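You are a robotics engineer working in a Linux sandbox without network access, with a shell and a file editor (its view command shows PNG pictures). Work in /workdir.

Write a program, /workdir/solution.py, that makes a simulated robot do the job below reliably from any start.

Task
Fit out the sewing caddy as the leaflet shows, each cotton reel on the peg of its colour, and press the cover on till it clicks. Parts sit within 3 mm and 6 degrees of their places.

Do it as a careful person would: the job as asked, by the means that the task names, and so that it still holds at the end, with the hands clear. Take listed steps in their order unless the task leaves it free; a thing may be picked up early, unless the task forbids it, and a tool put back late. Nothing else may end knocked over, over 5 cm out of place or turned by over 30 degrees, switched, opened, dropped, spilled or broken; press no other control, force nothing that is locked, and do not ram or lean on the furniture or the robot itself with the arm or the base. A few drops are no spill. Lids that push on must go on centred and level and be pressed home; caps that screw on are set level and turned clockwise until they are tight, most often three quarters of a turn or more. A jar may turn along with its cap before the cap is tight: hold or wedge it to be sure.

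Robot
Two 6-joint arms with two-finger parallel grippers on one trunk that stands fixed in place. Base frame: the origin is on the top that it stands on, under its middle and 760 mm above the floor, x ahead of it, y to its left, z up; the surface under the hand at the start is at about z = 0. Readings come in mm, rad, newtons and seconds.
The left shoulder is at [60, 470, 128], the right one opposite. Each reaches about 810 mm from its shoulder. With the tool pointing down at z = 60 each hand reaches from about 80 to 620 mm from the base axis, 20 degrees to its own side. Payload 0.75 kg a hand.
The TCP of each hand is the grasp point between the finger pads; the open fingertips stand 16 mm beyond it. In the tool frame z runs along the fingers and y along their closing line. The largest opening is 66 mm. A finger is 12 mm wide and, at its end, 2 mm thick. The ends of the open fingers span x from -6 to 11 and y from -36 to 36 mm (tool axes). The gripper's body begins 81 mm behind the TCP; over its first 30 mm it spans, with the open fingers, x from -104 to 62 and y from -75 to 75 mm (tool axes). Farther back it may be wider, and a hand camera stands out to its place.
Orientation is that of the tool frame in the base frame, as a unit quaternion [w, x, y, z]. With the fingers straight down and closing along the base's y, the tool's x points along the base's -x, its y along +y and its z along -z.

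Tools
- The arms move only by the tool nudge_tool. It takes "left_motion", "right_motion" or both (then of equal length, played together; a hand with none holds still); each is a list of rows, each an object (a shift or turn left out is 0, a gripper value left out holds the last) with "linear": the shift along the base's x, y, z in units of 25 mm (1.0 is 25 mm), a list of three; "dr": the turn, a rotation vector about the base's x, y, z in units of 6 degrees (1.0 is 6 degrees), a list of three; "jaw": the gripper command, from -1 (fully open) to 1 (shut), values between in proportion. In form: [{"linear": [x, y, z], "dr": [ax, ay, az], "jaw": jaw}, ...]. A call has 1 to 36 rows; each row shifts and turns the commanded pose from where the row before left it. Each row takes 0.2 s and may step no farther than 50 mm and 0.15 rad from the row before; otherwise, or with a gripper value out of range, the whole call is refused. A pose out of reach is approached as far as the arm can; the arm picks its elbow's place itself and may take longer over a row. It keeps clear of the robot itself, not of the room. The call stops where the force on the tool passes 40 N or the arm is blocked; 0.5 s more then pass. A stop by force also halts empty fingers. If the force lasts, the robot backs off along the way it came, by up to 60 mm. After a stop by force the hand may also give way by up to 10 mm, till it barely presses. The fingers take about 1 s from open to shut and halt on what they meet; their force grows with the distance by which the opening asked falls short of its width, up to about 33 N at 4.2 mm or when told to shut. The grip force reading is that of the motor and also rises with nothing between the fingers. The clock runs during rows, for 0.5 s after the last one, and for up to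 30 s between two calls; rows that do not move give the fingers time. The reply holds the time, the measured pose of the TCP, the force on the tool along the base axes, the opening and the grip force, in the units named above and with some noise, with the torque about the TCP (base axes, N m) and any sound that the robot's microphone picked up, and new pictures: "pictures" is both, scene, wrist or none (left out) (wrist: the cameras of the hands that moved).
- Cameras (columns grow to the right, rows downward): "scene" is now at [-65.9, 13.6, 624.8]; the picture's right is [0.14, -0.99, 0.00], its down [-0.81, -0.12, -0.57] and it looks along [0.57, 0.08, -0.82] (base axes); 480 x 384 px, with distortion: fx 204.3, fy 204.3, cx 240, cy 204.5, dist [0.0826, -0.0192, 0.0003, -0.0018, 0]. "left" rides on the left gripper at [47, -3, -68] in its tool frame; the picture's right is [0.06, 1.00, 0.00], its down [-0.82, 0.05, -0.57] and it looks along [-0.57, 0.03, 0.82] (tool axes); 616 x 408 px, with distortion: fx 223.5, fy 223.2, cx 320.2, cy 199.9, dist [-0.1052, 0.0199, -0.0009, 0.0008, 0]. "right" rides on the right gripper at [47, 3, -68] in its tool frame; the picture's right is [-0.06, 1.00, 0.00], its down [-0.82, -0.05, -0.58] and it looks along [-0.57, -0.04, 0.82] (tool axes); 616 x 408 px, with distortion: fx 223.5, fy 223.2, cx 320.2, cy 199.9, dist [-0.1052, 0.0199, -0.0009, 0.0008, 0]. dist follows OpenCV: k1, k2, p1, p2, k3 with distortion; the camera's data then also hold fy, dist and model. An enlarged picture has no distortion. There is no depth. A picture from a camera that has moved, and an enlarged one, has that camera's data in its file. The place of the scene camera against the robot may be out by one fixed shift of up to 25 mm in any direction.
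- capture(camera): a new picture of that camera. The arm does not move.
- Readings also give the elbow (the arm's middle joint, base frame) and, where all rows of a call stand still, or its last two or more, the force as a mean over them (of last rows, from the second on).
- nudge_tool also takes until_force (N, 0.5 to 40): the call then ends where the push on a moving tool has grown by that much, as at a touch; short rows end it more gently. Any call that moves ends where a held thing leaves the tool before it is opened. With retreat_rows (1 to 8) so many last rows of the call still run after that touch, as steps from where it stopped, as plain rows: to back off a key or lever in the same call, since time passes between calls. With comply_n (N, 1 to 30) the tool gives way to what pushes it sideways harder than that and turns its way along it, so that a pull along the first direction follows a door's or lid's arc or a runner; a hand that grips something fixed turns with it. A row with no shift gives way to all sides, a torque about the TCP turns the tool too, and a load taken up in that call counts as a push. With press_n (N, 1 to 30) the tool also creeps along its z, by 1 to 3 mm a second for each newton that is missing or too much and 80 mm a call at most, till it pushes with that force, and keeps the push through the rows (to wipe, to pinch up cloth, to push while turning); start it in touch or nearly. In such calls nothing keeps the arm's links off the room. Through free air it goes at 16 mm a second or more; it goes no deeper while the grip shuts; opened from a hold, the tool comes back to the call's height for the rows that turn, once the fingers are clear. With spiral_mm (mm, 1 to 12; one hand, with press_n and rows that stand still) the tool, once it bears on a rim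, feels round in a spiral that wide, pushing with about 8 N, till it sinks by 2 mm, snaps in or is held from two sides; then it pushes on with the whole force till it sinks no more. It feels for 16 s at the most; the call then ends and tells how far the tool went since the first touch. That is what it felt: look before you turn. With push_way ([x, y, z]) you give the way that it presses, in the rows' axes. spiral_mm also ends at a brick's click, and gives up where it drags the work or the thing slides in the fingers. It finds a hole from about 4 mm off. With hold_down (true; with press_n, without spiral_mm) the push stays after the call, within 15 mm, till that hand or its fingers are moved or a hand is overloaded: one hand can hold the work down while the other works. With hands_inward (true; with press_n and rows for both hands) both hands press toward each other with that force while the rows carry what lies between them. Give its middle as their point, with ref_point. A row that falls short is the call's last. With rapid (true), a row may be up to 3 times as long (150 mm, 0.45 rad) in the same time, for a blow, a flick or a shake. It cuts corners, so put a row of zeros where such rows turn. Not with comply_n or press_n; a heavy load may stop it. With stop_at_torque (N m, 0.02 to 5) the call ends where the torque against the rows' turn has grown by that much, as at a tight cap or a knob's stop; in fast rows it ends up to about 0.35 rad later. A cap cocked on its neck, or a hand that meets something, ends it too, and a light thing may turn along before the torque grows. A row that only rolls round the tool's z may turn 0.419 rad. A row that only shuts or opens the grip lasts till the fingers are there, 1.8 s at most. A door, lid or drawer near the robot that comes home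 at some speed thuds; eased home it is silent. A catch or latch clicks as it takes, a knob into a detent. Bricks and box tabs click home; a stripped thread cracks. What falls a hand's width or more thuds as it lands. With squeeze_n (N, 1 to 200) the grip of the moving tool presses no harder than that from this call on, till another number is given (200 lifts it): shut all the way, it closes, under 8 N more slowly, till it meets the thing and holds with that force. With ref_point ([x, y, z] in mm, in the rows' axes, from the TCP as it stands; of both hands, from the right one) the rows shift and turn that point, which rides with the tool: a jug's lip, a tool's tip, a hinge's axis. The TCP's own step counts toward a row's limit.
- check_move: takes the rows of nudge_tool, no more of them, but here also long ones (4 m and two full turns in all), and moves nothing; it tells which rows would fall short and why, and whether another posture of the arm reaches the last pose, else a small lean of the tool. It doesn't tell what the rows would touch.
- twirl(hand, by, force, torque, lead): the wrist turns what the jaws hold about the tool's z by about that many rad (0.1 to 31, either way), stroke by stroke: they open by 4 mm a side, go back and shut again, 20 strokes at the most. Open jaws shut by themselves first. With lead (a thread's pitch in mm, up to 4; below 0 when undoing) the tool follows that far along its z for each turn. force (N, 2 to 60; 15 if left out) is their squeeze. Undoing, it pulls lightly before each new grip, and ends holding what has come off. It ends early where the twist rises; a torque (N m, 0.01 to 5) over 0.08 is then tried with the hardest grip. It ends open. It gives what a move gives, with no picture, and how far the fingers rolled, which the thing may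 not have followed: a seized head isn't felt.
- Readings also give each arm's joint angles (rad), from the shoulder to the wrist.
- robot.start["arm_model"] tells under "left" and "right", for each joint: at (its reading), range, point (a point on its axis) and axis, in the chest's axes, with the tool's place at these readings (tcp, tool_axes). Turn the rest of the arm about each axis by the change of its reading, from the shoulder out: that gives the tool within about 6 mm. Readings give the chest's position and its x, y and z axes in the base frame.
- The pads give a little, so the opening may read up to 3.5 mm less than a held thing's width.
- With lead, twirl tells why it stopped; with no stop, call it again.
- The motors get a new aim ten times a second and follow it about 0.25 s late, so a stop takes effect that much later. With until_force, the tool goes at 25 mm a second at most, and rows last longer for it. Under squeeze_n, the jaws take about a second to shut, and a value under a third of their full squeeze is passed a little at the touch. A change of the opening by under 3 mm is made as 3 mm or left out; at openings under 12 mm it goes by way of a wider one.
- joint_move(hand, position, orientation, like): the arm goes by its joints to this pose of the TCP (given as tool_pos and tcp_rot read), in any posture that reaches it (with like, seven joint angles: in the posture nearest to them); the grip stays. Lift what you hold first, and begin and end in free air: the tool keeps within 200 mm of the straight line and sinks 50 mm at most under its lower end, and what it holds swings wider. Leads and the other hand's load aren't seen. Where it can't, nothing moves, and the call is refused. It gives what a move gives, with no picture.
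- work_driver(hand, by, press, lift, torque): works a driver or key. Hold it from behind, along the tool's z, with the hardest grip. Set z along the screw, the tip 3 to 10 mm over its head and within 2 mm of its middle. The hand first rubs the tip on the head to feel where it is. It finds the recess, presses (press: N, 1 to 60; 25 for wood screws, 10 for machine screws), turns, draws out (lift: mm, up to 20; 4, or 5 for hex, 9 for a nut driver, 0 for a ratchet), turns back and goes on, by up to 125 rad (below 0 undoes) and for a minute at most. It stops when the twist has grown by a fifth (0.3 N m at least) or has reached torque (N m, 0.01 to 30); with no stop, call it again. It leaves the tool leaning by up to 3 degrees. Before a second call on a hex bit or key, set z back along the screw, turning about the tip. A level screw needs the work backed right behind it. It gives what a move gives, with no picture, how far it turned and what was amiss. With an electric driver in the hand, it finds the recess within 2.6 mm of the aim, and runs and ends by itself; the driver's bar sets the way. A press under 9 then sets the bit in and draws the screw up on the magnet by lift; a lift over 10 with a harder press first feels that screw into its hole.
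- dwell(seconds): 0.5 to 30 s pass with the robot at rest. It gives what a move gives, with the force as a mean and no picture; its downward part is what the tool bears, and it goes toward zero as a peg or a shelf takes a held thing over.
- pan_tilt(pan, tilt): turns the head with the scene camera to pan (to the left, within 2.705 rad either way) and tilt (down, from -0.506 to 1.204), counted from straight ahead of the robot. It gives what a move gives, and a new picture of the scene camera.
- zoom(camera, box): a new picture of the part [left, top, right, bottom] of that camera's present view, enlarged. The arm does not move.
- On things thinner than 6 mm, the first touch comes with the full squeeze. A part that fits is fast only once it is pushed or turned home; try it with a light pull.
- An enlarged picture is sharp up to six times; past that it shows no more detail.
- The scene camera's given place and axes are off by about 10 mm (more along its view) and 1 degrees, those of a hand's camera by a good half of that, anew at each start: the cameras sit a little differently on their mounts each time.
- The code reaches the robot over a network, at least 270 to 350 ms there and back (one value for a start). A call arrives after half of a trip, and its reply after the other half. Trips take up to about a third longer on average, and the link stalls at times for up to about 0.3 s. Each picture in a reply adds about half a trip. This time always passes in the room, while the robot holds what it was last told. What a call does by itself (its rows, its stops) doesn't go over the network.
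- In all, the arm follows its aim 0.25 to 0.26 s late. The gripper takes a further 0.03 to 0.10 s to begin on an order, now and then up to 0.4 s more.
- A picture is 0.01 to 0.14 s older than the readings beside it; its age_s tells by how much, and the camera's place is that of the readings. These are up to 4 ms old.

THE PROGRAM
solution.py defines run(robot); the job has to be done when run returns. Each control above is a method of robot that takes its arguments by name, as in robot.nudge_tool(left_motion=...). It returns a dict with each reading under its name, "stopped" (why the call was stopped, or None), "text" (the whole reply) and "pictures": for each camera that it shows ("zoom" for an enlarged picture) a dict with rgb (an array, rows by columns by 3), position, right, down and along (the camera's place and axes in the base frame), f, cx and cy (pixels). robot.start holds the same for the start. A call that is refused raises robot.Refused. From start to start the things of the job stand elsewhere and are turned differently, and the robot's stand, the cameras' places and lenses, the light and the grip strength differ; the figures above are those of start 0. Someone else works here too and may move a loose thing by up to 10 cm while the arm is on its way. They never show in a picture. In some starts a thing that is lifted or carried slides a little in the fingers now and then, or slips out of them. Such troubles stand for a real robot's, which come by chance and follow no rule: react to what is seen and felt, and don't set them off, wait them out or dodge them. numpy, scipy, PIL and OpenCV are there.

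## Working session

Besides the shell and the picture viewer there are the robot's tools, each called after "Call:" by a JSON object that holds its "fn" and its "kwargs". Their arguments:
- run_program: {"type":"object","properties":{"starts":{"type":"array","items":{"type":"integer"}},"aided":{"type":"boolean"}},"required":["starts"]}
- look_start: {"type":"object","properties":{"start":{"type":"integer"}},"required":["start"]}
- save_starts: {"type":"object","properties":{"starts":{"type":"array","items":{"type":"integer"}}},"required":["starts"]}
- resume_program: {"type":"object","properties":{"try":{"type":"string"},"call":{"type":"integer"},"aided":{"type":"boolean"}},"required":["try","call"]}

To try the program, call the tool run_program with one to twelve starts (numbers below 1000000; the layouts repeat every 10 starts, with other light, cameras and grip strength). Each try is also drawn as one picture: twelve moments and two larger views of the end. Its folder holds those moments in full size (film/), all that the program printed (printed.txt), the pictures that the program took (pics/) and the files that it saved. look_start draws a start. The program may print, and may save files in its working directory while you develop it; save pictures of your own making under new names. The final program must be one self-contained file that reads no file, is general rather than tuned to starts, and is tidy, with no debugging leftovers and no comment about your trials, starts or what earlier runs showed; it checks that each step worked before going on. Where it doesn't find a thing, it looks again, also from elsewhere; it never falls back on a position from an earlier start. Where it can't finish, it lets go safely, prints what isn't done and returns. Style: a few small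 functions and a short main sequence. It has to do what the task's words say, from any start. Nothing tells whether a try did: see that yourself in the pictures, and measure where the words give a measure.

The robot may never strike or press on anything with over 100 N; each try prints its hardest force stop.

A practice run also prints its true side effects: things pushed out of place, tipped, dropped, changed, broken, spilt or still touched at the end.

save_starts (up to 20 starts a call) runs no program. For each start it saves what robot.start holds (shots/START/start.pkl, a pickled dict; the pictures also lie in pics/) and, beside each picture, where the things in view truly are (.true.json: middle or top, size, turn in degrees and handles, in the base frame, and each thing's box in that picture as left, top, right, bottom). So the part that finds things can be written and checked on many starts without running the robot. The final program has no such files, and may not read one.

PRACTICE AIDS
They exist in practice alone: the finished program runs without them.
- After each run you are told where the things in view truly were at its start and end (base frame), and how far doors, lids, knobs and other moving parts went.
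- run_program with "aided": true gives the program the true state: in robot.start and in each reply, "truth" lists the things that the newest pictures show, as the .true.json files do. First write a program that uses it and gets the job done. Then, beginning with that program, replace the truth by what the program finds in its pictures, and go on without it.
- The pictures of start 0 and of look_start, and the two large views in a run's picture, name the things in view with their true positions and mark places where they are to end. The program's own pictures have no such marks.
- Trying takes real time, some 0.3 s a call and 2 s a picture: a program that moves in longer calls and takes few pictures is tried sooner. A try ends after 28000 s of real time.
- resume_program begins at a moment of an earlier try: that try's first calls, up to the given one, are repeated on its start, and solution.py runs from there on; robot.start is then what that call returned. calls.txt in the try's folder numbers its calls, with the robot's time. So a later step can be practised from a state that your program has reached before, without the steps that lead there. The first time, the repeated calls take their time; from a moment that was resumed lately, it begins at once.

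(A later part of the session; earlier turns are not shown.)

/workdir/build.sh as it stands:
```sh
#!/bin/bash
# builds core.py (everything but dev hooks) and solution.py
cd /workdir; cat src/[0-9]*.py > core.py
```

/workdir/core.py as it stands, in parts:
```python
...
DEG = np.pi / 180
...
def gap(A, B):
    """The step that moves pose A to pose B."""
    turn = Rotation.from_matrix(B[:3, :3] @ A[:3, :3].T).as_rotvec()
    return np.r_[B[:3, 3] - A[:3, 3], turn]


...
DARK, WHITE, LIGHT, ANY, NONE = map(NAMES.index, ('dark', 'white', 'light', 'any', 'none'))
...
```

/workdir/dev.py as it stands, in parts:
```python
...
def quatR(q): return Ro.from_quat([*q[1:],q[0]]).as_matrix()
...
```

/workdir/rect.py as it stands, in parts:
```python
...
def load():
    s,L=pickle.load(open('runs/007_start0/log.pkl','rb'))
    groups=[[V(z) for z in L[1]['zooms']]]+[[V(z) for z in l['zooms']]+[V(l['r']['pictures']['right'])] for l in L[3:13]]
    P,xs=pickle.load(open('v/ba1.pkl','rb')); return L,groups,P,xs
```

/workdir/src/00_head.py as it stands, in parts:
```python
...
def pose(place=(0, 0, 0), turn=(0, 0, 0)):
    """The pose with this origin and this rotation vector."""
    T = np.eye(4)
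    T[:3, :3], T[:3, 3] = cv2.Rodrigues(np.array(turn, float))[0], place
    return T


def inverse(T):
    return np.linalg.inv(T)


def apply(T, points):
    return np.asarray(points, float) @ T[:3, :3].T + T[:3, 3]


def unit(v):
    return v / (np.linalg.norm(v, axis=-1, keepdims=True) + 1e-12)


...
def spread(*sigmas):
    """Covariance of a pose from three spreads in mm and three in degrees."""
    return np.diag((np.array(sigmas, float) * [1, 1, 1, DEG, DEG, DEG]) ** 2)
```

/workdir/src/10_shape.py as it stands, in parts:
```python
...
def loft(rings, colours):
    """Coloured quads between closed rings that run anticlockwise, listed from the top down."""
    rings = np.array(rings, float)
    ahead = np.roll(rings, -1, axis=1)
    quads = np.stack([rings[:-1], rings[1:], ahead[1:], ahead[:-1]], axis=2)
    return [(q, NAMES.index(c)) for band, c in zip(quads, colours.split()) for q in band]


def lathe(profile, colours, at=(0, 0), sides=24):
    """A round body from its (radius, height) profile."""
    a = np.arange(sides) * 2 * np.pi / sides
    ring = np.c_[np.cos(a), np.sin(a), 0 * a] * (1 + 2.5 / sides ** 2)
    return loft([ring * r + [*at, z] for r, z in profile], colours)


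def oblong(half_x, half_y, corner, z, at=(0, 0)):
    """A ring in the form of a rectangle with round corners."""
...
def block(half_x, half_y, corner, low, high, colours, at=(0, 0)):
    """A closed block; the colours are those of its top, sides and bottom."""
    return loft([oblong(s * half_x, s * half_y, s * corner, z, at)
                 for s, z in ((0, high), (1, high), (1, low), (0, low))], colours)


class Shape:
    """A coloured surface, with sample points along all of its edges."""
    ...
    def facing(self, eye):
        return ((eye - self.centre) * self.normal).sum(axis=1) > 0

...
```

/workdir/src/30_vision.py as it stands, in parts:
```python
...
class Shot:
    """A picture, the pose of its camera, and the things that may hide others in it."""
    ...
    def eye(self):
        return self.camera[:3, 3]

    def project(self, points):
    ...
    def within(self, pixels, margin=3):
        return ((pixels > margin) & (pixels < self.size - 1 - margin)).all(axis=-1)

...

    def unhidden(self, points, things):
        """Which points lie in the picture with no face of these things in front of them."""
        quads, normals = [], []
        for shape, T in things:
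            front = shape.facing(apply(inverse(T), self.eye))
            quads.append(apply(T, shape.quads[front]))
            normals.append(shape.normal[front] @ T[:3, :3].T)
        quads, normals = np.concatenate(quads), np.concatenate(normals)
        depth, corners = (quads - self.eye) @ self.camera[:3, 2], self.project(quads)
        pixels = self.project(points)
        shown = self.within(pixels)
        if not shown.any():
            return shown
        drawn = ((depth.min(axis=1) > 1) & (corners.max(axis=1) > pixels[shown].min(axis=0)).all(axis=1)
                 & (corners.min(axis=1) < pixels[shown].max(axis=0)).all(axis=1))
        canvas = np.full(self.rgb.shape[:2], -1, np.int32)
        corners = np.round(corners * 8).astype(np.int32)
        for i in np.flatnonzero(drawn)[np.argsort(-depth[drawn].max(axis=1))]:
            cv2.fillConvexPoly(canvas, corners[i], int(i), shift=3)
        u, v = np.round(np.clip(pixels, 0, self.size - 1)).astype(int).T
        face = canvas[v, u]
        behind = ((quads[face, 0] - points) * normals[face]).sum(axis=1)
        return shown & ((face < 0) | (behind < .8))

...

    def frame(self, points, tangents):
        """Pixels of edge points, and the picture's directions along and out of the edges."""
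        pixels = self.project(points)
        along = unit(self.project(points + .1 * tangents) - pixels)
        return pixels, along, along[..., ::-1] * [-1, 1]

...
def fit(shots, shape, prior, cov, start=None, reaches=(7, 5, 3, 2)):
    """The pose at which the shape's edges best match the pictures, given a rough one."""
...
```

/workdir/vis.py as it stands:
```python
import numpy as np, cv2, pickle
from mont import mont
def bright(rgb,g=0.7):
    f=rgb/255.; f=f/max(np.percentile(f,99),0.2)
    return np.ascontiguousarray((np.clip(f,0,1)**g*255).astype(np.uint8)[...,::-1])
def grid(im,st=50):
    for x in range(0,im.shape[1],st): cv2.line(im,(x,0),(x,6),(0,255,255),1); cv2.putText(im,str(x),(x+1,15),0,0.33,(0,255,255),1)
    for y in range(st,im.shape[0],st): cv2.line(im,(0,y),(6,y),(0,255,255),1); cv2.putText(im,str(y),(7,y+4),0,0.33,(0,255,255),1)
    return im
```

View /workdir/v/a.png

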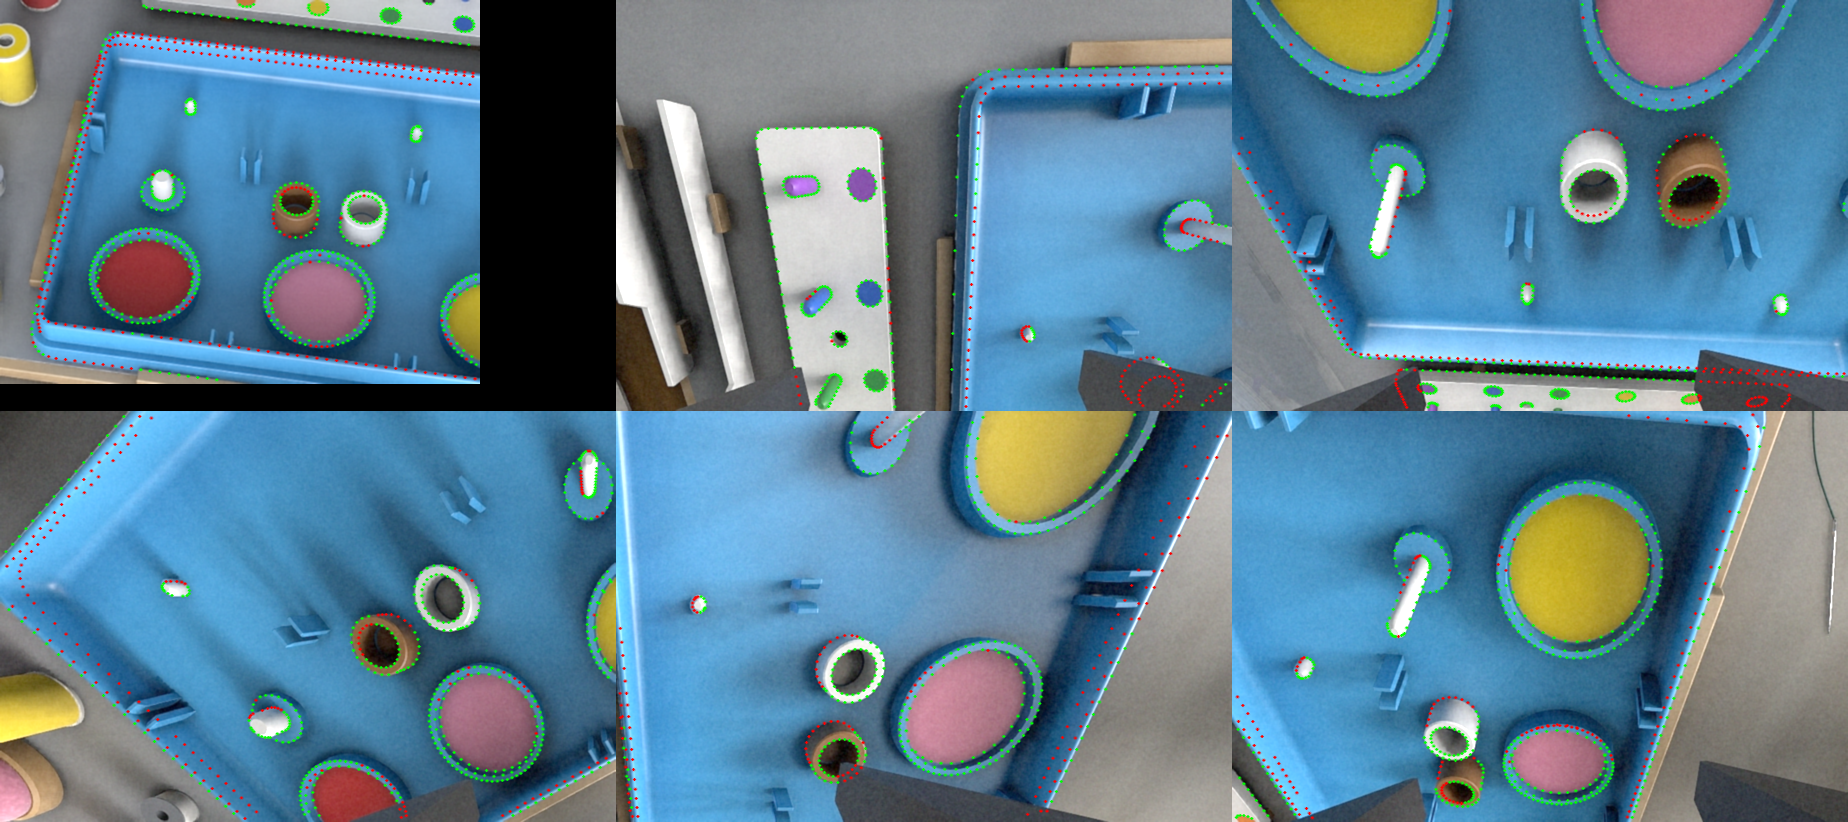

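```bash
cd /workdir; python3 - <<'E'
import re
s=open('src/30_vision.py').read()
a=s.index('    def unhidden('); b=s.index('    def frame(')
s=s[:a]+'''    def paint(self, things, window):
        """Draws things within a window of pixels: the face at each pixel, and those faces."""
        faces = []
        for shape, T in things:
            front = shape.facing(apply(inverse(T), self.eye))
            faces.append((apply(T, shape.quads[front]), shape.normal[front] @ T[:3, :3].T,
                          shape.colour[:-1][front]))
        quads, normals, colours = map(np.concatenate, zip(*faces))
        depth, corners = (quads - self.eye) @ self.camera[:3, 2], self.project(quads)
        drawn = ((corners.max(axis=1) > window[0]) & (corners.min(axis=1) < window[1])).all(axis=1)
        drawn = np.flatnonzero(drawn & (depth.min(axis=1) > 1))
        canvas = np.full(self.rgb.shape[:2], -1, np.int32)
        corners = np.round(corners * 8).astype(np.int32)
        for i in drawn[np.argsort(-depth[drawn].max(axis=1))]:
            cv2.fillConvexPoly(canvas, corners[i], int(i), shift=3)
        return canvas, np.r_[quads[:, 0], [Z]], np.r_[normals, [0 * Z]], np.r_[colours, NONE]

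    def index(self, pixels):
        return tuple(np.round(np.clip(pixels, 0, self.size - 1)).astype(int).T[::-1])

    def edges(self, shape, T):
        """The edges of a shape at pose T that stand out in this picture, in the shape's frame."""
        edges = shape.edges(apply(inverse(T), self.eye))
        points = apply(T, edges[0])
        pixels, _, out = self.frame(points, edges[1] @ T[:3, :3].T)
        seen = self.within(pixels)
        if seen.any():
            window = pixels[seen].min(axis=0) - 3, pixels[seen].max(axis=0) + 3
            canvas, corner, normal, colour = self.paint([(shape, T)] + self.blockers, window)
            for side in (-2, 0, 2):
                face = canvas[self.index(pixels + side * out)]
                seen &= ((corner[face] - points) * normal[face]).sum(axis=1) < (3 if side else .8)
            seen &= (colour[face] != edges[2]) | (edges[2] >= DARK)
        return tuple(column[seen] for column in edges)

'''+s[b:]
open('src/30_vision.py','w').write(s)
E
cat > src/20_things.py <<'E'
# ---------------------------------------------------------------- the things of the job

RAINBOW = ('red', 'orange', 'yellow', 'green', 'blue', 'purple')
PEGS = {c: (4.1, 100 - 40 * i) for i, c in enumerate(RAINBOW)}
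WELLS = {'red': (-50, 85), 'pink': (-50, 0), 'yellow': (-50, -85)}
CUPS = {'brown': (0, 17), 'white': (0, -17)}
POST, SPINDLE, PINS = (2, 85), (2, -85), ((59.6, 80), (59.6, -40))


def tray_faces():
    """The tray about its middle, with heights counted from the desk."""
    walls = ((0, 0, 0, 12.3), (87.5, 127.5, 5.5, 12.3), (87.5, 127.5, 5.5, 34), (90.1, 130, 8, 34),
             (90.1, 130, 8, 18.8), (94.3, 134.1, 11.4, 18.8), (94.3, 134.1, 11.4, 11.3))
    faces = loft([oblong(*wall) for wall in walls], 'tray ' * 6)
    for colour, at in WELLS.items():
        faces += lathe([(0, 19), (22.9, 19), (23.8, 19), (23.8, 23.7), (26.4, 23.7), (26.4, 12.3)],
                       f'{colour} none none any none', at, 32)
    for colour, at in CUPS.items():
        faces += lathe([(0, 15), (8.2, 15), (8.2, 28.8), (11.1, 28.8), (11.1, 12.3)],
                       f'none none {colour} {colour}', at)
    for at, tip, radius, top, pad in ((POST, 3.5, 5.5, 33, 11), (SPINDLE, 1.2, 2.5, 59, 9)):
        faces += lathe([(0, top), (tip, top), (radius, top - 2.6), (radius, 18.9), (pad, 18.9), (pad, 12.3)],
                       'white white white any none', at)
    for at in PINS:
        faces += lathe([(0, 21.1), (1.3, 21.1), (2.55, 18.6), (2.55, 12.3)], 'white ' * 3, at, 12)
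    return faces


def rack_faces():
    faces = block(22.85, 117.8, 3.8, 0, 7.9, 'light light none')
    for colour, (x, y) in PEGS.items():
        faces += lathe([(0, 35.5), (1.6, 35.5), (3, 33), (3, 7.9)], f'{colour} ' * 3, (x, y), 16)
        faces += lathe([(0, 8), (5.45, 8)], colour, (-15.3, y), 16)
    for _, y in PINS:
        faces += lathe([(0, 8), (3.6, 8)], 'dark', (0, y), 12)
    return faces


TRAY, RACK = Shape(tray_faces(), 5), Shape(rack_faces(), 4)
E
./build.sh
cat > t1.py <<'E'
from tools import *
C=pose((312.2,15,0))
both=Shape(tray_faces()+[(q+[145.8,0,17.4],c) for q,c in rack_faces()],5)
out=pickle.load(open('v/armdata.pkl','rb'))
for run,(m,D) in out.items():
    s,L=pickle.load(open(f'runs/{run}/log.pkl','rb'))
    for d in D:
        p=L[d['i']]['r']['pictures'][d['side']]; sh=Shot(p,d['true']); f=fit([sh],both,C,spread(40,40,40,10,10,10),None,(4,3,2,2))
        d['true']=C@inverse(f.pose)@sh.camera; d['fit']=f
    print([round(d['fit'].share,2) for d in D[::8]])
pickle.dump(out,open('v/armdata.pkl','wb'))
E
python3 t1.py
cat > t3.py <<'E'
from tools import *
from dev import quatR
from scipy.optimize import least_squares
out=pickle.load(open('v/armdata.pkl','rb'))
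J6=[0,1,3,4,5,6]
class Kin:
    def __init__(s,m,chest):
        s.at=np.array(m['at'])[J6]; s.pt=np.array(m['point'])[J6]+chest; s.ax=unit(np.array(m['axis'])[J6]); s.T0=np.eye(4)
        u,_,vt=np.linalg.svd(np.array(m['tool_axes']).T); s.T0[:3,:3]=u@vt; s.T0[:3,3]=np.array(m['tcp'])+chest
    def fk(s,q,full=False):
        T=np.eye(4); P=[];A=[]
        for p,a,d in zip(s.pt,s.ax,q-s.at):
            P.append(apply(T,p)); A.append(T[:3,:3]@a); E=pose(turn=a*d); E[:3,3]=p-E[:3,:3]@p; T=T@E
        T=T@s.T0
        return (T,np.array(P),np.array(A)) if full else T
    def jac(s,q):
        T,P,A=s.fk(q,1); return T,np.c_[np.cross(A,T[:3,3]-P),A].T
    def ik(s,G,q):
        for _ in range(12):
            T,J=s.jac(q); q=q+np.linalg.solve(J,gap(T,G))
        return q
    def grav(s,q):
        T,P,A=s.fk(q,1); ms=[((P[1]+P[2])/2,.8,1),((P[2]+P[4])/2,.75,2),(apply(T,[-10,0,-110]),.9,5)]
        return np.array([sum(m*9.81e-3*np.cross(c-P[j],-Z)@A[j] for c,m,k in ms if k>=j) for j in range(6)])
def tcp(r,h):
    T=np.eye(4); T[:3,:3]=quatR(r[h+'_tcp_rot']); T[:3,3]=r[h+'_tool_pos']; return T
U=np.array([1,1,1,DEG,DEG,DEG])
if __name__=='__main__':
 for run,(m,DD) in out.items():
  for h in ('left','right'):
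    D=[d for d in DD if d['side']==h]; K=Kin(m[h],np.array([0,0,128.]))
    Q=np.array([np.array(d['r'][h+'_joint angles'])[J6] for d in D])
    e=np.array([gap(K.fk(q),tcp(d['r'],h))/U for q,d in zip(Q,D)]); print(run,h,'fk-read',e.mean(0),e.std(0))
    M=np.array([inverse(tcp(d['r'],h))@d['read'] for d in D]); print(' mount',M[:,:3,3].mean(0),M[:,:3,3].std(0))
    M0=M[0].copy(); M0[:3,3]=M[:,:3,3].mean(0); M0[:3,:3]=Rotation.from_matrix(M[:,:3,:3]).mean().as_matrix()
    Q=np.array([K.ik(d['read']@inverse(M0),q) for q,d in zip(Q,D)]); Gv=np.array([K.grav(q) for q in Q])
    Qc=[]
    for q,d in zip(Q,D):
        T=np.eye(4); T[:3,3],T[:3,:3]=d['cmd']; Qc.append(K.ik(T,q))
    Qc=np.array(Qc); S=np.clip(np.diff(Q,axis=0,prepend=Q[:1])/.004,-1,1)
    for name,use in (('mount+base',(0,0,0)),('+offsets',(1,0,0)),('+sag',(1,1,0)),('+backlash',(1,1,1))):
        def f(z):
            r=[gap(pose(z[:3])@K.fk(q+(z[9:15]*use[0]+z[15:21]*g*use[1]+z[21:27]*s*use[2])*DEG)@pose(z[3:6],z[6:9]*DEG)@M0,d['true'])/U*[1,1,1,4,4,4] for q,g,s,d in zip(Q,Gv,S,D)]
            return np.r_[np.ravel(r),z*.05]
        z=least_squares(f,np.zeros(27)).x; r=f(z)[:-27].reshape(-1,6)/[1,1,1,4,4,4]; print('  ',name,r.std(0))
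    print('   base',z[:3],'mount',z[3:9],'\n   off',z[9:15],'sag',z[15:21],'bl',z[21:27])
    pickle.dump((Q,Qc,Gv,S,r),open(f'v/q_{run}_{h}.pkl','wb'))
E
python3 t3.py
```

```text
[0.74, 0.79, 0.71, 0.54, 0.85, 0.81, 0.65, 0.73, 0.77, 0.73, 0.9, 0.84, 0.67, 0.75, 0.67, 0.7, 0.53, 0.72]
[0.75, 0.8, 0.75, 0.6, 0.86, 0.82, 0.69, 0.8, 0.76, 0.73, 0.84, 0.81, 0.65, 0.66, 0.7, 0.69, 0.55, 0.65]
008_start0 left fk-read [-0.1 -0.1 -0.  -0.  -0.  -0. ] [0.3 0.2 0.4 0.1 0.1 0.1]
 mount [ 46.8  -3.1 -68.3] [0.2 0.3 0.2]
   mount+base [0.8 0.6 0.7 0.8 0.9 0.5]
   +offsets [0.5 0.4 0.4 0.1 0.1 0.1]
   +sag [0.5 0.4 0.4 0.1 0.1 0.1]
   +backlash [0.5 0.4 0.4 0.1 0.1 0.1]
   base [ 3.3 -0.3 -1.2] mount [-0.6 -0.9 -1.2  0.4  0.  -0.7] 
   off [ 0.8  0.2 -0.1 -2.1  0.6  0.7] sag [ 0.  -0.   0.  -0.  -0.3 -0.6] bl [ 0. -0. -0.  0. -0. -0.]
008_start0 right fk-read [ 0.  -0.1 -0.  -0.  -0.   0. ] [0.3 0.2 0.4 0.1 0.1 0.1]
 mount [ 47.2   3.  -68.1] [0.2 0.2 0.2]
   mount+base [1.5 0.8 2.  2.  1.3 1.3]
   +offsets [0.7 0.4 0.4 0.1 0.1 0. ]
   +sag [0.7 0.4 0.4 0.1 0.1 0. ]
   +backlash [0.7 0.4 0.4 0.1 0.1 0. ]
   base [-4.1  4.5 -0.5] mount [  3.8  -4.1 -13.8   0.1   0.1  -1.3] 
   off [ 1.3  0.4 -0.4 -4.8 -0.8 -1.3] sag [ 0.  -0.   0.   0.  -0.2 -0.4] bl [-0.  0.  0.  0.  0.  0.]
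008_start15 left fk-read [-0.   0.1 -0.1  0.   0.   0. ] [0.3 0.2 0.4 0.1 0.1 0.1]
 mount [ 47.1  -3.2 -68.3] [0.2 0.2 0.2]
   mount+base [1.  0.6 0.8 0.9 1.3 0.8]
   +offsets [0.3 0.3 0.4 0.1 0.1 0.1]
   +sag [0.3 0.3 0.4 0.1 0.1 0.1]
   +backlash [0.3 0.3 0.4 0.1 0.1 0.1]
   base [ 4.5 -1.2 -2.3] mount [-6.5  3.7  7.1 -0.3  0.2 -0.2] 
   off [ 1.1  0.3 -0.2 -2.6  1.9  0.2] sag [-0.  -0.  -0.2  0.1 -0.1 -2.9] bl [ 0. -0. -0.  0. -0.  0.]
008_start15 right fk-read [ 0.  -0.1 -0.1 -0.   0.   0. ] [0.3 0.2 0.3 0.1 0.1 0.1]
 mount [ 45.4   3.  -65.5] [0.3 0.2 0.2]
   mount+base [0.9 0.6 1.1 0.8 0.8 0.7]
   +offsets [0.7 0.4 0.4 0.1 0.2 0.1]
   +sag [0.7 0.4 0.4 0.1 0.2 0.1]
   +backlash [0.7 0.4 0.4 0.1 0.2 0.1]
   base [-0.5 -3.  -1.3] mount [  6.5  -1.8 -17.3   0.4  -0.1  -0.7] 
   off [-0.7  0.4 -0.2  2.3  0.2 -0.7] sag [ 0.  -0.  -0.1 -0.3 -0.1 -2. ] bl [ 0. -0. -0.  0. -0. -0.]
```

```bash
cd /workdir && ls && cat src/00_head.py src/10_shape.py src/20_things.py
```

```text
__pycache__
ba.py
ba1.py
ba2.py
ba3.py
ba4.py
build.sh
core.py
dev.py
mont.py
pics
rect.py
runs
shots
solution.py
src
start0
t1.py
t2.py
t3.py
tools.py
v
vis.py
"""Fit out the sewing caddy as its leaflet shows and press the cover on.

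Every thing is known by its shape and colours, and is placed in the pictures by fitting the
edges of that shape. The caddy is the common reference: the scene camera and both arms are
calibrated on it, and a held part is steered home by looking at part and caddy together.
Units are mm, rad and N; poses are 4 x 4 matrices in the base frame.
"""
import itertools
from collections import namedtuple

import cv2
import numpy as np
from scipy.spatial.transform import Rotation

X, Y, Z = np.eye(3)
DEG = np.pi / 180


# ---------------------------------------------------------------- poses

def pose(place=(0, 0, 0), turn=(0, 0, 0)):
    """The pose with this origin and this rotation vector."""
    T = np.eye(4)
    T[:3, :3], T[:3, 3] = cv2.Rodrigues(np.array(turn, float))[0], place
    return T


def inverse(T):
    return np.linalg.inv(T)


def apply(T, points):
    return np.asarray(points, float) @ T[:3, :3].T + T[:3, 3]


def unit(v):
    return v / (np.linalg.norm(v, axis=-1, keepdims=True) + 1e-12)


def moved(T, step):
    """T shifted by step[:3] and turned about its own origin by step[3:], both in base axes."""
    out = pose(turn=step[3:]) @ T
    out[:3, 3] = T[:3, 3] + step[:3]
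    return out


def gap(A, B):
    """The step that moves pose A to pose B."""
    turn = Rotation.from_matrix(B[:3, :3] @ A[:3, :3].T).as_rotvec()
    return np.r_[B[:3, 3] - A[:3, 3], turn]


def spread(*sigmas):
    """Covariance of a pose from three spreads in mm and three in degrees."""
    return np.diag((np.array(sigmas, float) * [1, 1, 1, DEG, DEG, DEG]) ** 2)


# ---------------------------------------------------------------- shapes

# Hue, hue tolerance, least and most saturation. Where two faces meet, the earlier colour
# names the edge. 'light' is brighter than what lies beside it and 'dark' darker; 'any'
# takes whatever edge there is, and 'none' only hides what lies behind it.
COLOURS = {
    'red': (0, 13, .48, 2), 'orange': (23, 9, .55, 2), 'yellow': (50, 9, .55, 2),
    'green': (129, 28, .3, 2), 'blue': (225, 10, .52, 2), 'purple': (270, 17, .36, 2),
    'pink': (337, 14, .24, .6), 'brass': (41, 9, .5, 2), 'brown': (25, 11, .42, 2),
    'wood': (32, 12, .3, .68), 'sky': (207, 16, .2, .55), 'tray': (207, 11, .42, 2),
    'dark': (0, 999, -1, 2), 'white': (0, 999, -1, .24), 'light': (0, 999, -1, .24),
    'any': (0, 999, -1, 2), 'none': (0, -999, -1, 2)}
NAMES = list(COLOURS)
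RANGES = np.array(list(COLOURS.values()), np.float32)
DARK, WHITE, LIGHT, ANY, NONE = map(NAMES.index, ('dark', 'white', 'light', 'any', 'none'))


def loft(rings, colours):
    """Coloured quads between closed rings that run anticlockwise, listed from the top down."""
    rings = np.array(rings, float)
    ahead = np.roll(rings, -1, axis=1)
    quads = np.stack([rings[:-1], rings[1:], ahead[1:], ahead[:-1]], axis=2)
    return [(q, NAMES.index(c)) for band, c in zip(quads, colours.split()) for q in band]


def lathe(profile, colours, at=(0, 0), sides=24):
    """A round body from its (radius, height) profile."""
    a = np.arange(sides) * 2 * np.pi / sides
    ring = np.c_[np.cos(a), np.sin(a), 0 * a] * (1 + 2.5 / sides ** 2)
    return loft([ring * r + [*at, z] for r, z in profile], colours)


def oblong(half_x, half_y, corner, z, at=(0, 0)):
    """A ring in the form of a rectangle with round corners."""
    points = []
    for k, (sx, sy) in enumerate(((1, 1), (-1, 1), (-1, -1), (1, -1))):
        a = (k + np.linspace(0, 1, 4)) * np.pi / 2
        middle = np.array([sx * (half_x - corner), sy * (half_y - corner)])
        arc = middle + corner * np.c_[np.cos(a), np.sin(a)]
        side = -2 * middle * ((1, 0), (0, 1))[k % 2]
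        points += [*arc, *(arc[-1] + side * t for t in np.arange(1, 6) / 6)]
    return np.c_[np.array(points) + at, np.full(len(points), z)]


def block(half_x, half_y, corner, low, high, colours, at=(0, 0)):
    """A closed block; the colours are those of its top, sides and bottom."""
    return loft([oblong(s * half_x, s * half_y, s * corner, z, at)
                 for s, z in ((0, high), (1, high), (1, low), (0, low))], colours)


class Shape:
    """A coloured surface, with sample points along all of its edges."""

    def __init__(self, faces, spacing=3.0):
        self.quads = np.array([q for q, _ in faces])
        self.colour = np.array([c for _, c in faces] + [NONE])
        self.centre = self.quads.mean(axis=1)
        self.normal = unit(np.cross(self.quads[:, 2] - self.quads[:, 0],
                                    self.quads[:, 3] - self.quads[:, 1]))
        corners = [[tuple(p) for p in q] for q in self.quads.round(3).tolist()]
        owner = {(a, b): i for i, q in enumerate(corners)
                 for a, b in zip(q, q[1:] + q[:1]) if a != b}
        rows = []
        for (a, b), i in owner.items():
            j = owner.get((b, a), -1)
            a, b = np.array(a), np.array(b)
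            if self.colour[i] == NONE:
                continue
            convex = j < 0 or (self.centre[j] - a) @ self.normal[i] < -1e-3
            if convex or self.colour[i] < self.colour[j]:
                n = int(np.linalg.norm(b - a) / spacing) + 1
                rows += [(*(a + (b - a) * (k + .5) / n), *unit(b - a), i, j, convex)
                         for k in range(n)]
        rows = np.array(rows).reshape(-1, 9)
        self.point, self.tangent = rows[:, :3], rows[:, 3:6]
        self.face, self.other, self.convex = rows[:, 6:].astype(int).T

    def facing(self, eye):
        return ((eye - self.centre) * self.normal).sum(axis=1) > 0

    def edges(self, eye):
        """Points, tangents and colours of the outlines and colour borders seen from eye."""
        front = np.r_[self.facing(eye), False]
        border = self.colour[self.face] < self.colour[self.other]
        seen = front[self.face] & np.where(front[self.other], border, self.convex > 0)
        return self.point[seen], self.tangent[seen], self.colour[self.face[seen]]


# ---------------------------------------------------------------- the things of the job

RAINBOW = ('red', 'orange', 'yellow', 'green', 'blue', 'purple')
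PEGS = {c: (4.1, 100 - 40 * i) for i, c in enumerate(RAINBOW)}
WELLS = {'red': (-50, 85), 'pink': (-50, 0), 'yellow': (-50, -85)}
CUPS = {'brown': (0, 17), 'white': (0, -17)}
POST, SPINDLE, PINS = (2, 85), (2, -85), ((59.6, 80), (59.6, -40))


def tray_faces():
    """The tray about its middle, with heights counted from the desk."""
    walls = ((0, 0, 0, 12.3), (87.5, 127.5, 5.5, 12.3), (87.5, 127.5, 5.5, 34), (90.1, 130, 8, 34),
             (90.1, 130, 8, 18.8), (94.3, 134.1, 11.4, 18.8), (94.3, 134.1, 11.4, 11.3))
    faces = loft([oblong(*wall) for wall in walls], 'tray ' * 6)
    for colour, at in WELLS.items():
        faces += lathe([(0, 19), (22.9, 19), (23.8, 19), (23.8, 23.7), (26.4, 23.7), (26.4, 12.3)],
                       f'{colour} none none any none', at, 32)
    for colour, at in CUPS.items():
        faces += lathe([(0, 15), (8.2, 15), (8.2, 28.8), (11.1, 28.8), (11.1, 12.3)],
                       f'none none {colour} {colour}', at)
    for at, tip, radius, top, pad in ((POST, 3.5, 5.5, 33, 11), (SPINDLE, 1.2, 2.5, 59, 9)):
        faces += lathe([(0, top), (tip, top), (radius, top - 2.6), (radius, 18.9), (pad, 18.9), (pad, 12.3)],
                       'white white white any none', at)
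    for at in PINS:
        faces += lathe([(0, 21.1), (1.3, 21.1), (2.55, 18.6), (2.55, 12.3)], 'white ' * 3, at, 12)
    return faces


def rack_faces():
    faces = block(22.85, 117.8, 3.8, 0, 7.9, 'light light none')
    for colour, (x, y) in PEGS.items():
        faces += lathe([(0, 35.5), (1.6, 35.5), (3, 33), (3, 7.9)], f'{colour} ' * 3, (x, y), 16)
        faces += lathe([(0, 8), (5.45, 8)], colour, (-15.3, y), 16)
    for _, y in PINS:
        faces += lathe([(0, 8), (3.6, 8)], 'dark', (0, y), 12)
    return faces


TRAY, RACK = Shape(tray_faces(), 5), Shape(rack_faces(), 4)
```

```bash
cd /workdir && cat src/30_vision.py && cat dev.py && cat solution.py
```

```text
# ---------------------------------------------------------------- seeing

Fit = namedtuple('Fit', 'pose share count info')


def likeness(rgb, colour):
    """How well pixels match a colour index (or an array of them), from 0 to 1."""
    hsv = cv2.cvtColor(rgb.reshape(-1, 1, 3), cv2.COLOR_RGB2HSV).reshape(rgb.shape)
    hue, width, low, high = np.moveaxis(RANGES[colour], -1, 0)
    margins = ((width - abs((hsv[..., 0] - hue + 180) % 360 - 180)) / 6,
               (hsv[..., 1] - low) / .12, (high - hsv[..., 1]) / .12, (hsv[..., 2] - 20) / 16)
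    return np.prod([np.clip(m + .5, 0, 1) for m in margins], axis=0)


def contrast(inside, outside, colour):
    """How well pairs of pixels match the two sides of an edge of a colour, from -1 to 1."""
    like = likeness(inside, colour)
    step = np.clip(6 * np.log((inside.sum(axis=-1) + 24) / (outside.sum(axis=-1) + 24)), -1, 1)
    plain = like - likeness(outside, colour)
    return np.select([colour == DARK, colour == WHITE, colour == LIGHT, colour == ANY],
                     [-step, np.maximum(plain, like * step), like * step, 1], plain)


class Shot:
    """A picture, the pose of its camera, and the things that may hide others in it."""

    def __init__(self, picture, camera):
        self.rgb = cv2.GaussianBlur(picture['rgb'].astype(np.float32), (0, 0), .7)
        self.size = np.array(self.rgb.shape[1::-1])
        self.f = np.array([picture['f'], picture.get('fy', picture['f'])])
        self.middle = np.array([picture['cx'], picture['cy']]) - .5
        self.dist = np.array(picture.get('dist', np.zeros(5)), float)
        self.camera, self.blockers = camera, []

    @property
    def eye(self):
        return self.camera[:3, 3]

    def project(self, points):
        local = (points - self.eye) @ self.camera[:3, :3]
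        ab = local[..., :2] / np.maximum(local[..., 2:], 1e-3)
        ab /= np.maximum(1, np.linalg.norm(ab, axis=-1, keepdims=True) / 2.2)
        a, b = ab[..., 0], ab[..., 1]
        k1, k2, p1, p2 = self.dist[:4]
        r2 = a * a + b * b
        k = 1 + k1 * r2 + k2 * r2 * r2 + 2 * p1 * b + 2 * p2 * a
        return self.middle + self.f * np.stack([a * k + p2 * r2, b * k + p1 * r2], axis=-1)

    def on_level(self, pixel, z):
        """The point at height z that shows at this pixel."""
        ab = np.array([[(pixel - self.middle) / self.f]])
        ray = self.camera[:3, :3] @ np.r_[cv2.undistortPoints(ab, np.eye(3), self.dist)[0, 0], 1]
        return self.eye + ray * (z - self.eye[2]) / ray[2]

    def within(self, pixels, margin=3):
        return ((pixels > margin) & (pixels < self.size - 1 - margin)).all(axis=-1)

    def sample(self, pixels):
        return cv2.remap(self.rgb, pixels.astype(np.float32), None, cv2.INTER_LINEAR,
                         borderMode=cv2.BORDER_REPLICATE)

    def paint(self, things, window):
        """Draws things within a window of pixels: the face at each pixel, and those faces."""
        faces = []
        for shape, T in things:
            front = shape.facing(apply(inverse(T), self.eye))
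            faces.append((apply(T, shape.quads[front]), shape.normal[front] @ T[:3, :3].T,
                          shape.colour[:-1][front]))
        quads, normals, colours = map(np.concatenate, zip(*faces))
        depth, corners = (quads - self.eye) @ self.camera[:3, 2], self.project(quads)
        drawn = ((corners.max(axis=1) > window[0]) & (corners.min(axis=1) < window[1])).all(axis=1)
        drawn = np.flatnonzero(drawn & (depth.min(axis=1) > 1))
        canvas = np.full(self.rgb.shape[:2], -1, np.int32)
        corners = np.round(corners * 8).astype(np.int32)
        for i in drawn[np.argsort(-depth[drawn].max(axis=1))]:
            cv2.fillConvexPoly(canvas, corners[i], int(i), shift=3)
        return canvas, np.r_[quads[:, 0], [Z]], np.r_[normals, [0 * Z]], np.r_[colours, NONE]

    def index(self, pixels):
        return tuple(np.round(np.clip(pixels, 0, self.size - 1)).astype(int).T[::-1])

    def edges(self, shape, T):
        """The edges of a shape at pose T that stand out in this picture, in the shape's frame."""
        edges = shape.edges(apply(inverse(T), self.eye))
        points = apply(T, edges[0])
        pixels, _, out = self.frame(points, edges[1] @ T[:3, :3].T)
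        seen = self.within(pixels)
        if seen.any():
            window = pixels[seen].min(axis=0) - 3, pixels[seen].max(axis=0) + 3
            canvas, corner, normal, colour = self.paint([(shape, T)] + self.blockers, window)
            for side in (-2, 0, 2):
                face = canvas[self.index(pixels + side * out)]
                seen &= ((corner[face] - points) * normal[face]).sum(axis=1) < (3 if side else .8)
            seen &= (colour[face] != edges[2]) | (edges[2] >= DARK)
        return tuple(column[seen] for column in edges)

    def frame(self, points, tangents):
        """Pixels of edge points, and the picture's directions along and out of the edges."""
        pixels = self.project(points)
        along = unit(self.project(points + .1 * tangents) - pixels)
        return pixels, along, along[..., ::-1] * [-1, 1]

    def offsets(self, edges, T, reach):
        """How far out from each expected edge the real one lies (px), and if there is one."""
        points, tangents, colours = edges
        pixels, along, out = self.frame(apply(T, points), tangents @ T[:3, :3].T)
        steps = np.arange(-reach - 2, reach + 2.1, .5)
        line = pixels[:, None] + steps[:, None] * out[:, None]
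        rgb = sum(self.sample(line + k * along[:, None]) for k in (-1.3, 0, 1.3)) / 3
        slope = np.linalg.norm(rgb[:, 6:-2] - rgb[:, 2:-6], axis=2)
        slope /= 2 * rgb.mean(axis=(1, 2))[:, None] + 20
        score = slope * contrast(rgb[:, :-8], rgb[:, 8:], colours[:, None])
        steps = steps[4:-4]
        before, peak, after = slope[:, :-2], slope[:, 1:-1], slope[:, 2:]
        score = (score * np.exp(-(steps / reach) ** 2))[:, 1:-1] * (peak >= before) * (peak > after)
        k = np.arange(len(points)), score.argmax(axis=1)
        fine = (before[k] - after[k]) / np.minimum(before[k] - 2 * peak[k] + after[k], -1e-9) / 4
        return steps[1 + k[1]] + np.clip(fine, -.25, .25), (score[k] > .04) & self.within(pixels), out

    def rank(self, shape, T, poses, width):
        """Poses near T in the order of how well the shape's coloured edges fit the picture."""
        points, tangents, colours = shape.edges(apply(inverse(T), self.eye))
        use = np.flatnonzero(colours != ANY)
        use = use[::len(use) // 400 + 1]
        poses = np.array(poses)
        turns = poses[:, :3, :3].transpose(0, 2, 1)
        pixels, _, out = self.frame(points[use] @ turns + poses[:, None, :3, 3], tangents[use] @ turns)
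        score = contrast(self.sample(pixels - width * out), self.sample(pixels + width * out), colours[use])
        return poses[np.argsort(-(score * self.within(pixels)).sum(axis=1))]


def fit(shots, shape, prior, cov, start=None, reaches=(7, 5, 3, 2)):
    """The pose at which the shape's edges best match the pictures, given a rough one."""
    T, stiff = prior if start is None else start, np.linalg.inv(cov)
    for n, reach in enumerate(reaches):
        if n in (0, len(reaches) - 2):
            edges = [shot.edges(shape, T) for shot in shots]
        rows, errors, total = [np.zeros((0, 6))], [np.zeros(0)], 0
        for shot, seen in zip(shots, edges):
            if len(seen[0]):
                offset, found, out = shot.offsets(seen, T, reach)
                points = apply(T, seen[0][found])
                slope = np.stack([((shot.project(points + .01 * e) - shot.project(points))
                                   * out[found]).sum(axis=1) * 100 for e in (X, Y, Z)], axis=1)
                rows.append(np.c_[slope, np.cross(points - T[:3, 3], slope)])
                errors.append(offset[found])
                total += len(found)
        rows, errors, step = np.concatenate(rows), np.concatenate(errors), np.zeros(6)
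        for scale in np.array([1, .5, .3, .3]) * reach:
            weight = 1 / (1 + ((errors - rows @ step) / scale) ** 2) ** 2
            info = rows.T @ (rows * weight[:, None])
            step = np.linalg.solve(info + stiff, rows.T @ (weight * errors) + stiff @ gap(T, prior))
        T = moved(T, step)
    count = int((abs(errors - rows @ step) < 1).sum())
    return Fit(T, count / max(total, 1), count, info)


import numpy as np, pickle, time, cv2
from scipy.spatial.transform import Rotation as Ro
np.set_printoptions(precision=1,suppress=True,linewidth=170)
def quatR(q): return Ro.from_quat([*q[1:],q[0]]).as_matrix()
def rv(v): return Ro.from_rotvec(v).as_matrix()
def lg(R): return Ro.from_matrix(R).as_rotvec()
DOWN=np.diag([-1.,1,-1])
def ori(yaw=0,lean=0,roll=0):
    return rv([0,0,np.radians(yaw)])@rv([0,-np.radians(lean),0])@rv([np.radians(roll),0,0])@DOWN
LOG=[]
class Arm:
    def __init__(s,robot,side):
        s.robot,s.side=robot,side; s.r=robot.start
        s.p=np.array(s.r[side+'_tool_pos']); s.R=quatR(s.r[side+'_tcp_rot'])
    def go(s,p,R=None,step=25,jaw=None,still=0,**k):
        R=s.R if R is None else R
        d=np.array(p,float)-s.p; w=lg(R@s.R.T)
        n=int(max(1,np.ceil(np.linalg.norm(d)/step),np.ceil(np.linalg.norm(w)/0.14)))
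        rows=[{'linear':list(d/n/25),'dr':list(np.degrees(w)/n/6)} for i in range(n)]+[{}]*still
        if jaw is not None: rows[0]=dict(rows[0],jaw=jaw)
        s.r=s.robot.nudge_tool(**{s.side+'_motion':rows},**k)
        s.p=np.array(p,float); s.R=R
        LOG.append(dict(side=s.side,p=s.p,R=s.R,r={a:b for a,b in s.r.items() if a!='truth'}))
        if s.r['stopped']: print('STOP',s.r['stopped'])
        return s.r
    def zoom(s,box,cam=None):
        z=s.robot.zoom(camera=cam or s.side,box=box)
        LOG[-1].setdefault('zooms',[]).append(z['pictures']['zoom'])
        return z['pictures']['zoom']
def save(robot): pickle.dump((robot.start,LOG),open('log.pkl','wb'))
import sys; sys.path.insert(0,'/workdir')
from dev import *
def run(robot):
    rng=np.random.default_rng(1)
    A={'left':Arm(robot,'left'),'right':Arm(robot,'right')}
    A['right'].go([300,-400,280],ori(0))
    for side,sg in (('left',1),('right',-1)):
        a=A[side]
        a.go([330,sg*60+15,200],ori(-sg*50),pictures='both',still=2)
        for j in (-0.5,0,0.5,1,-1):
            a.go(a.p,jaw=j,still=6,pictures='wrist'); a.zoom([190,110,450,330])
        for k in range(22):
            while 1:
                p=np.array([rng.uniform(250,420),15+rng.uniform(-90,200)*sg,rng.uniform(125,190)]); R=ori(-sg*rng.uniform(-10,130),rng.uniform(-10,30),rng.uniform(-5,5))
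                w=p-200*R[:,2]-[60,470*sg,128]; c=p+R@[47,0,-68]; d=R@[-.3,0,1]; g=c+d*(20-c[2])/d[2]
                if np.linalg.norm(w)<585 and abs(g[0]-320)<70 and abs(g[1]-15)<110: break
            a.go(p,R,pictures='wrist',still=2)
            for m in range(2): a.go(a.p+rng.normal(0,6,3),rv(rng.normal(0,.03,3))@a.R,pictures='wrist',still=2)
        a.go([300,sg*400,280],ori(0))
    save(robot)
```

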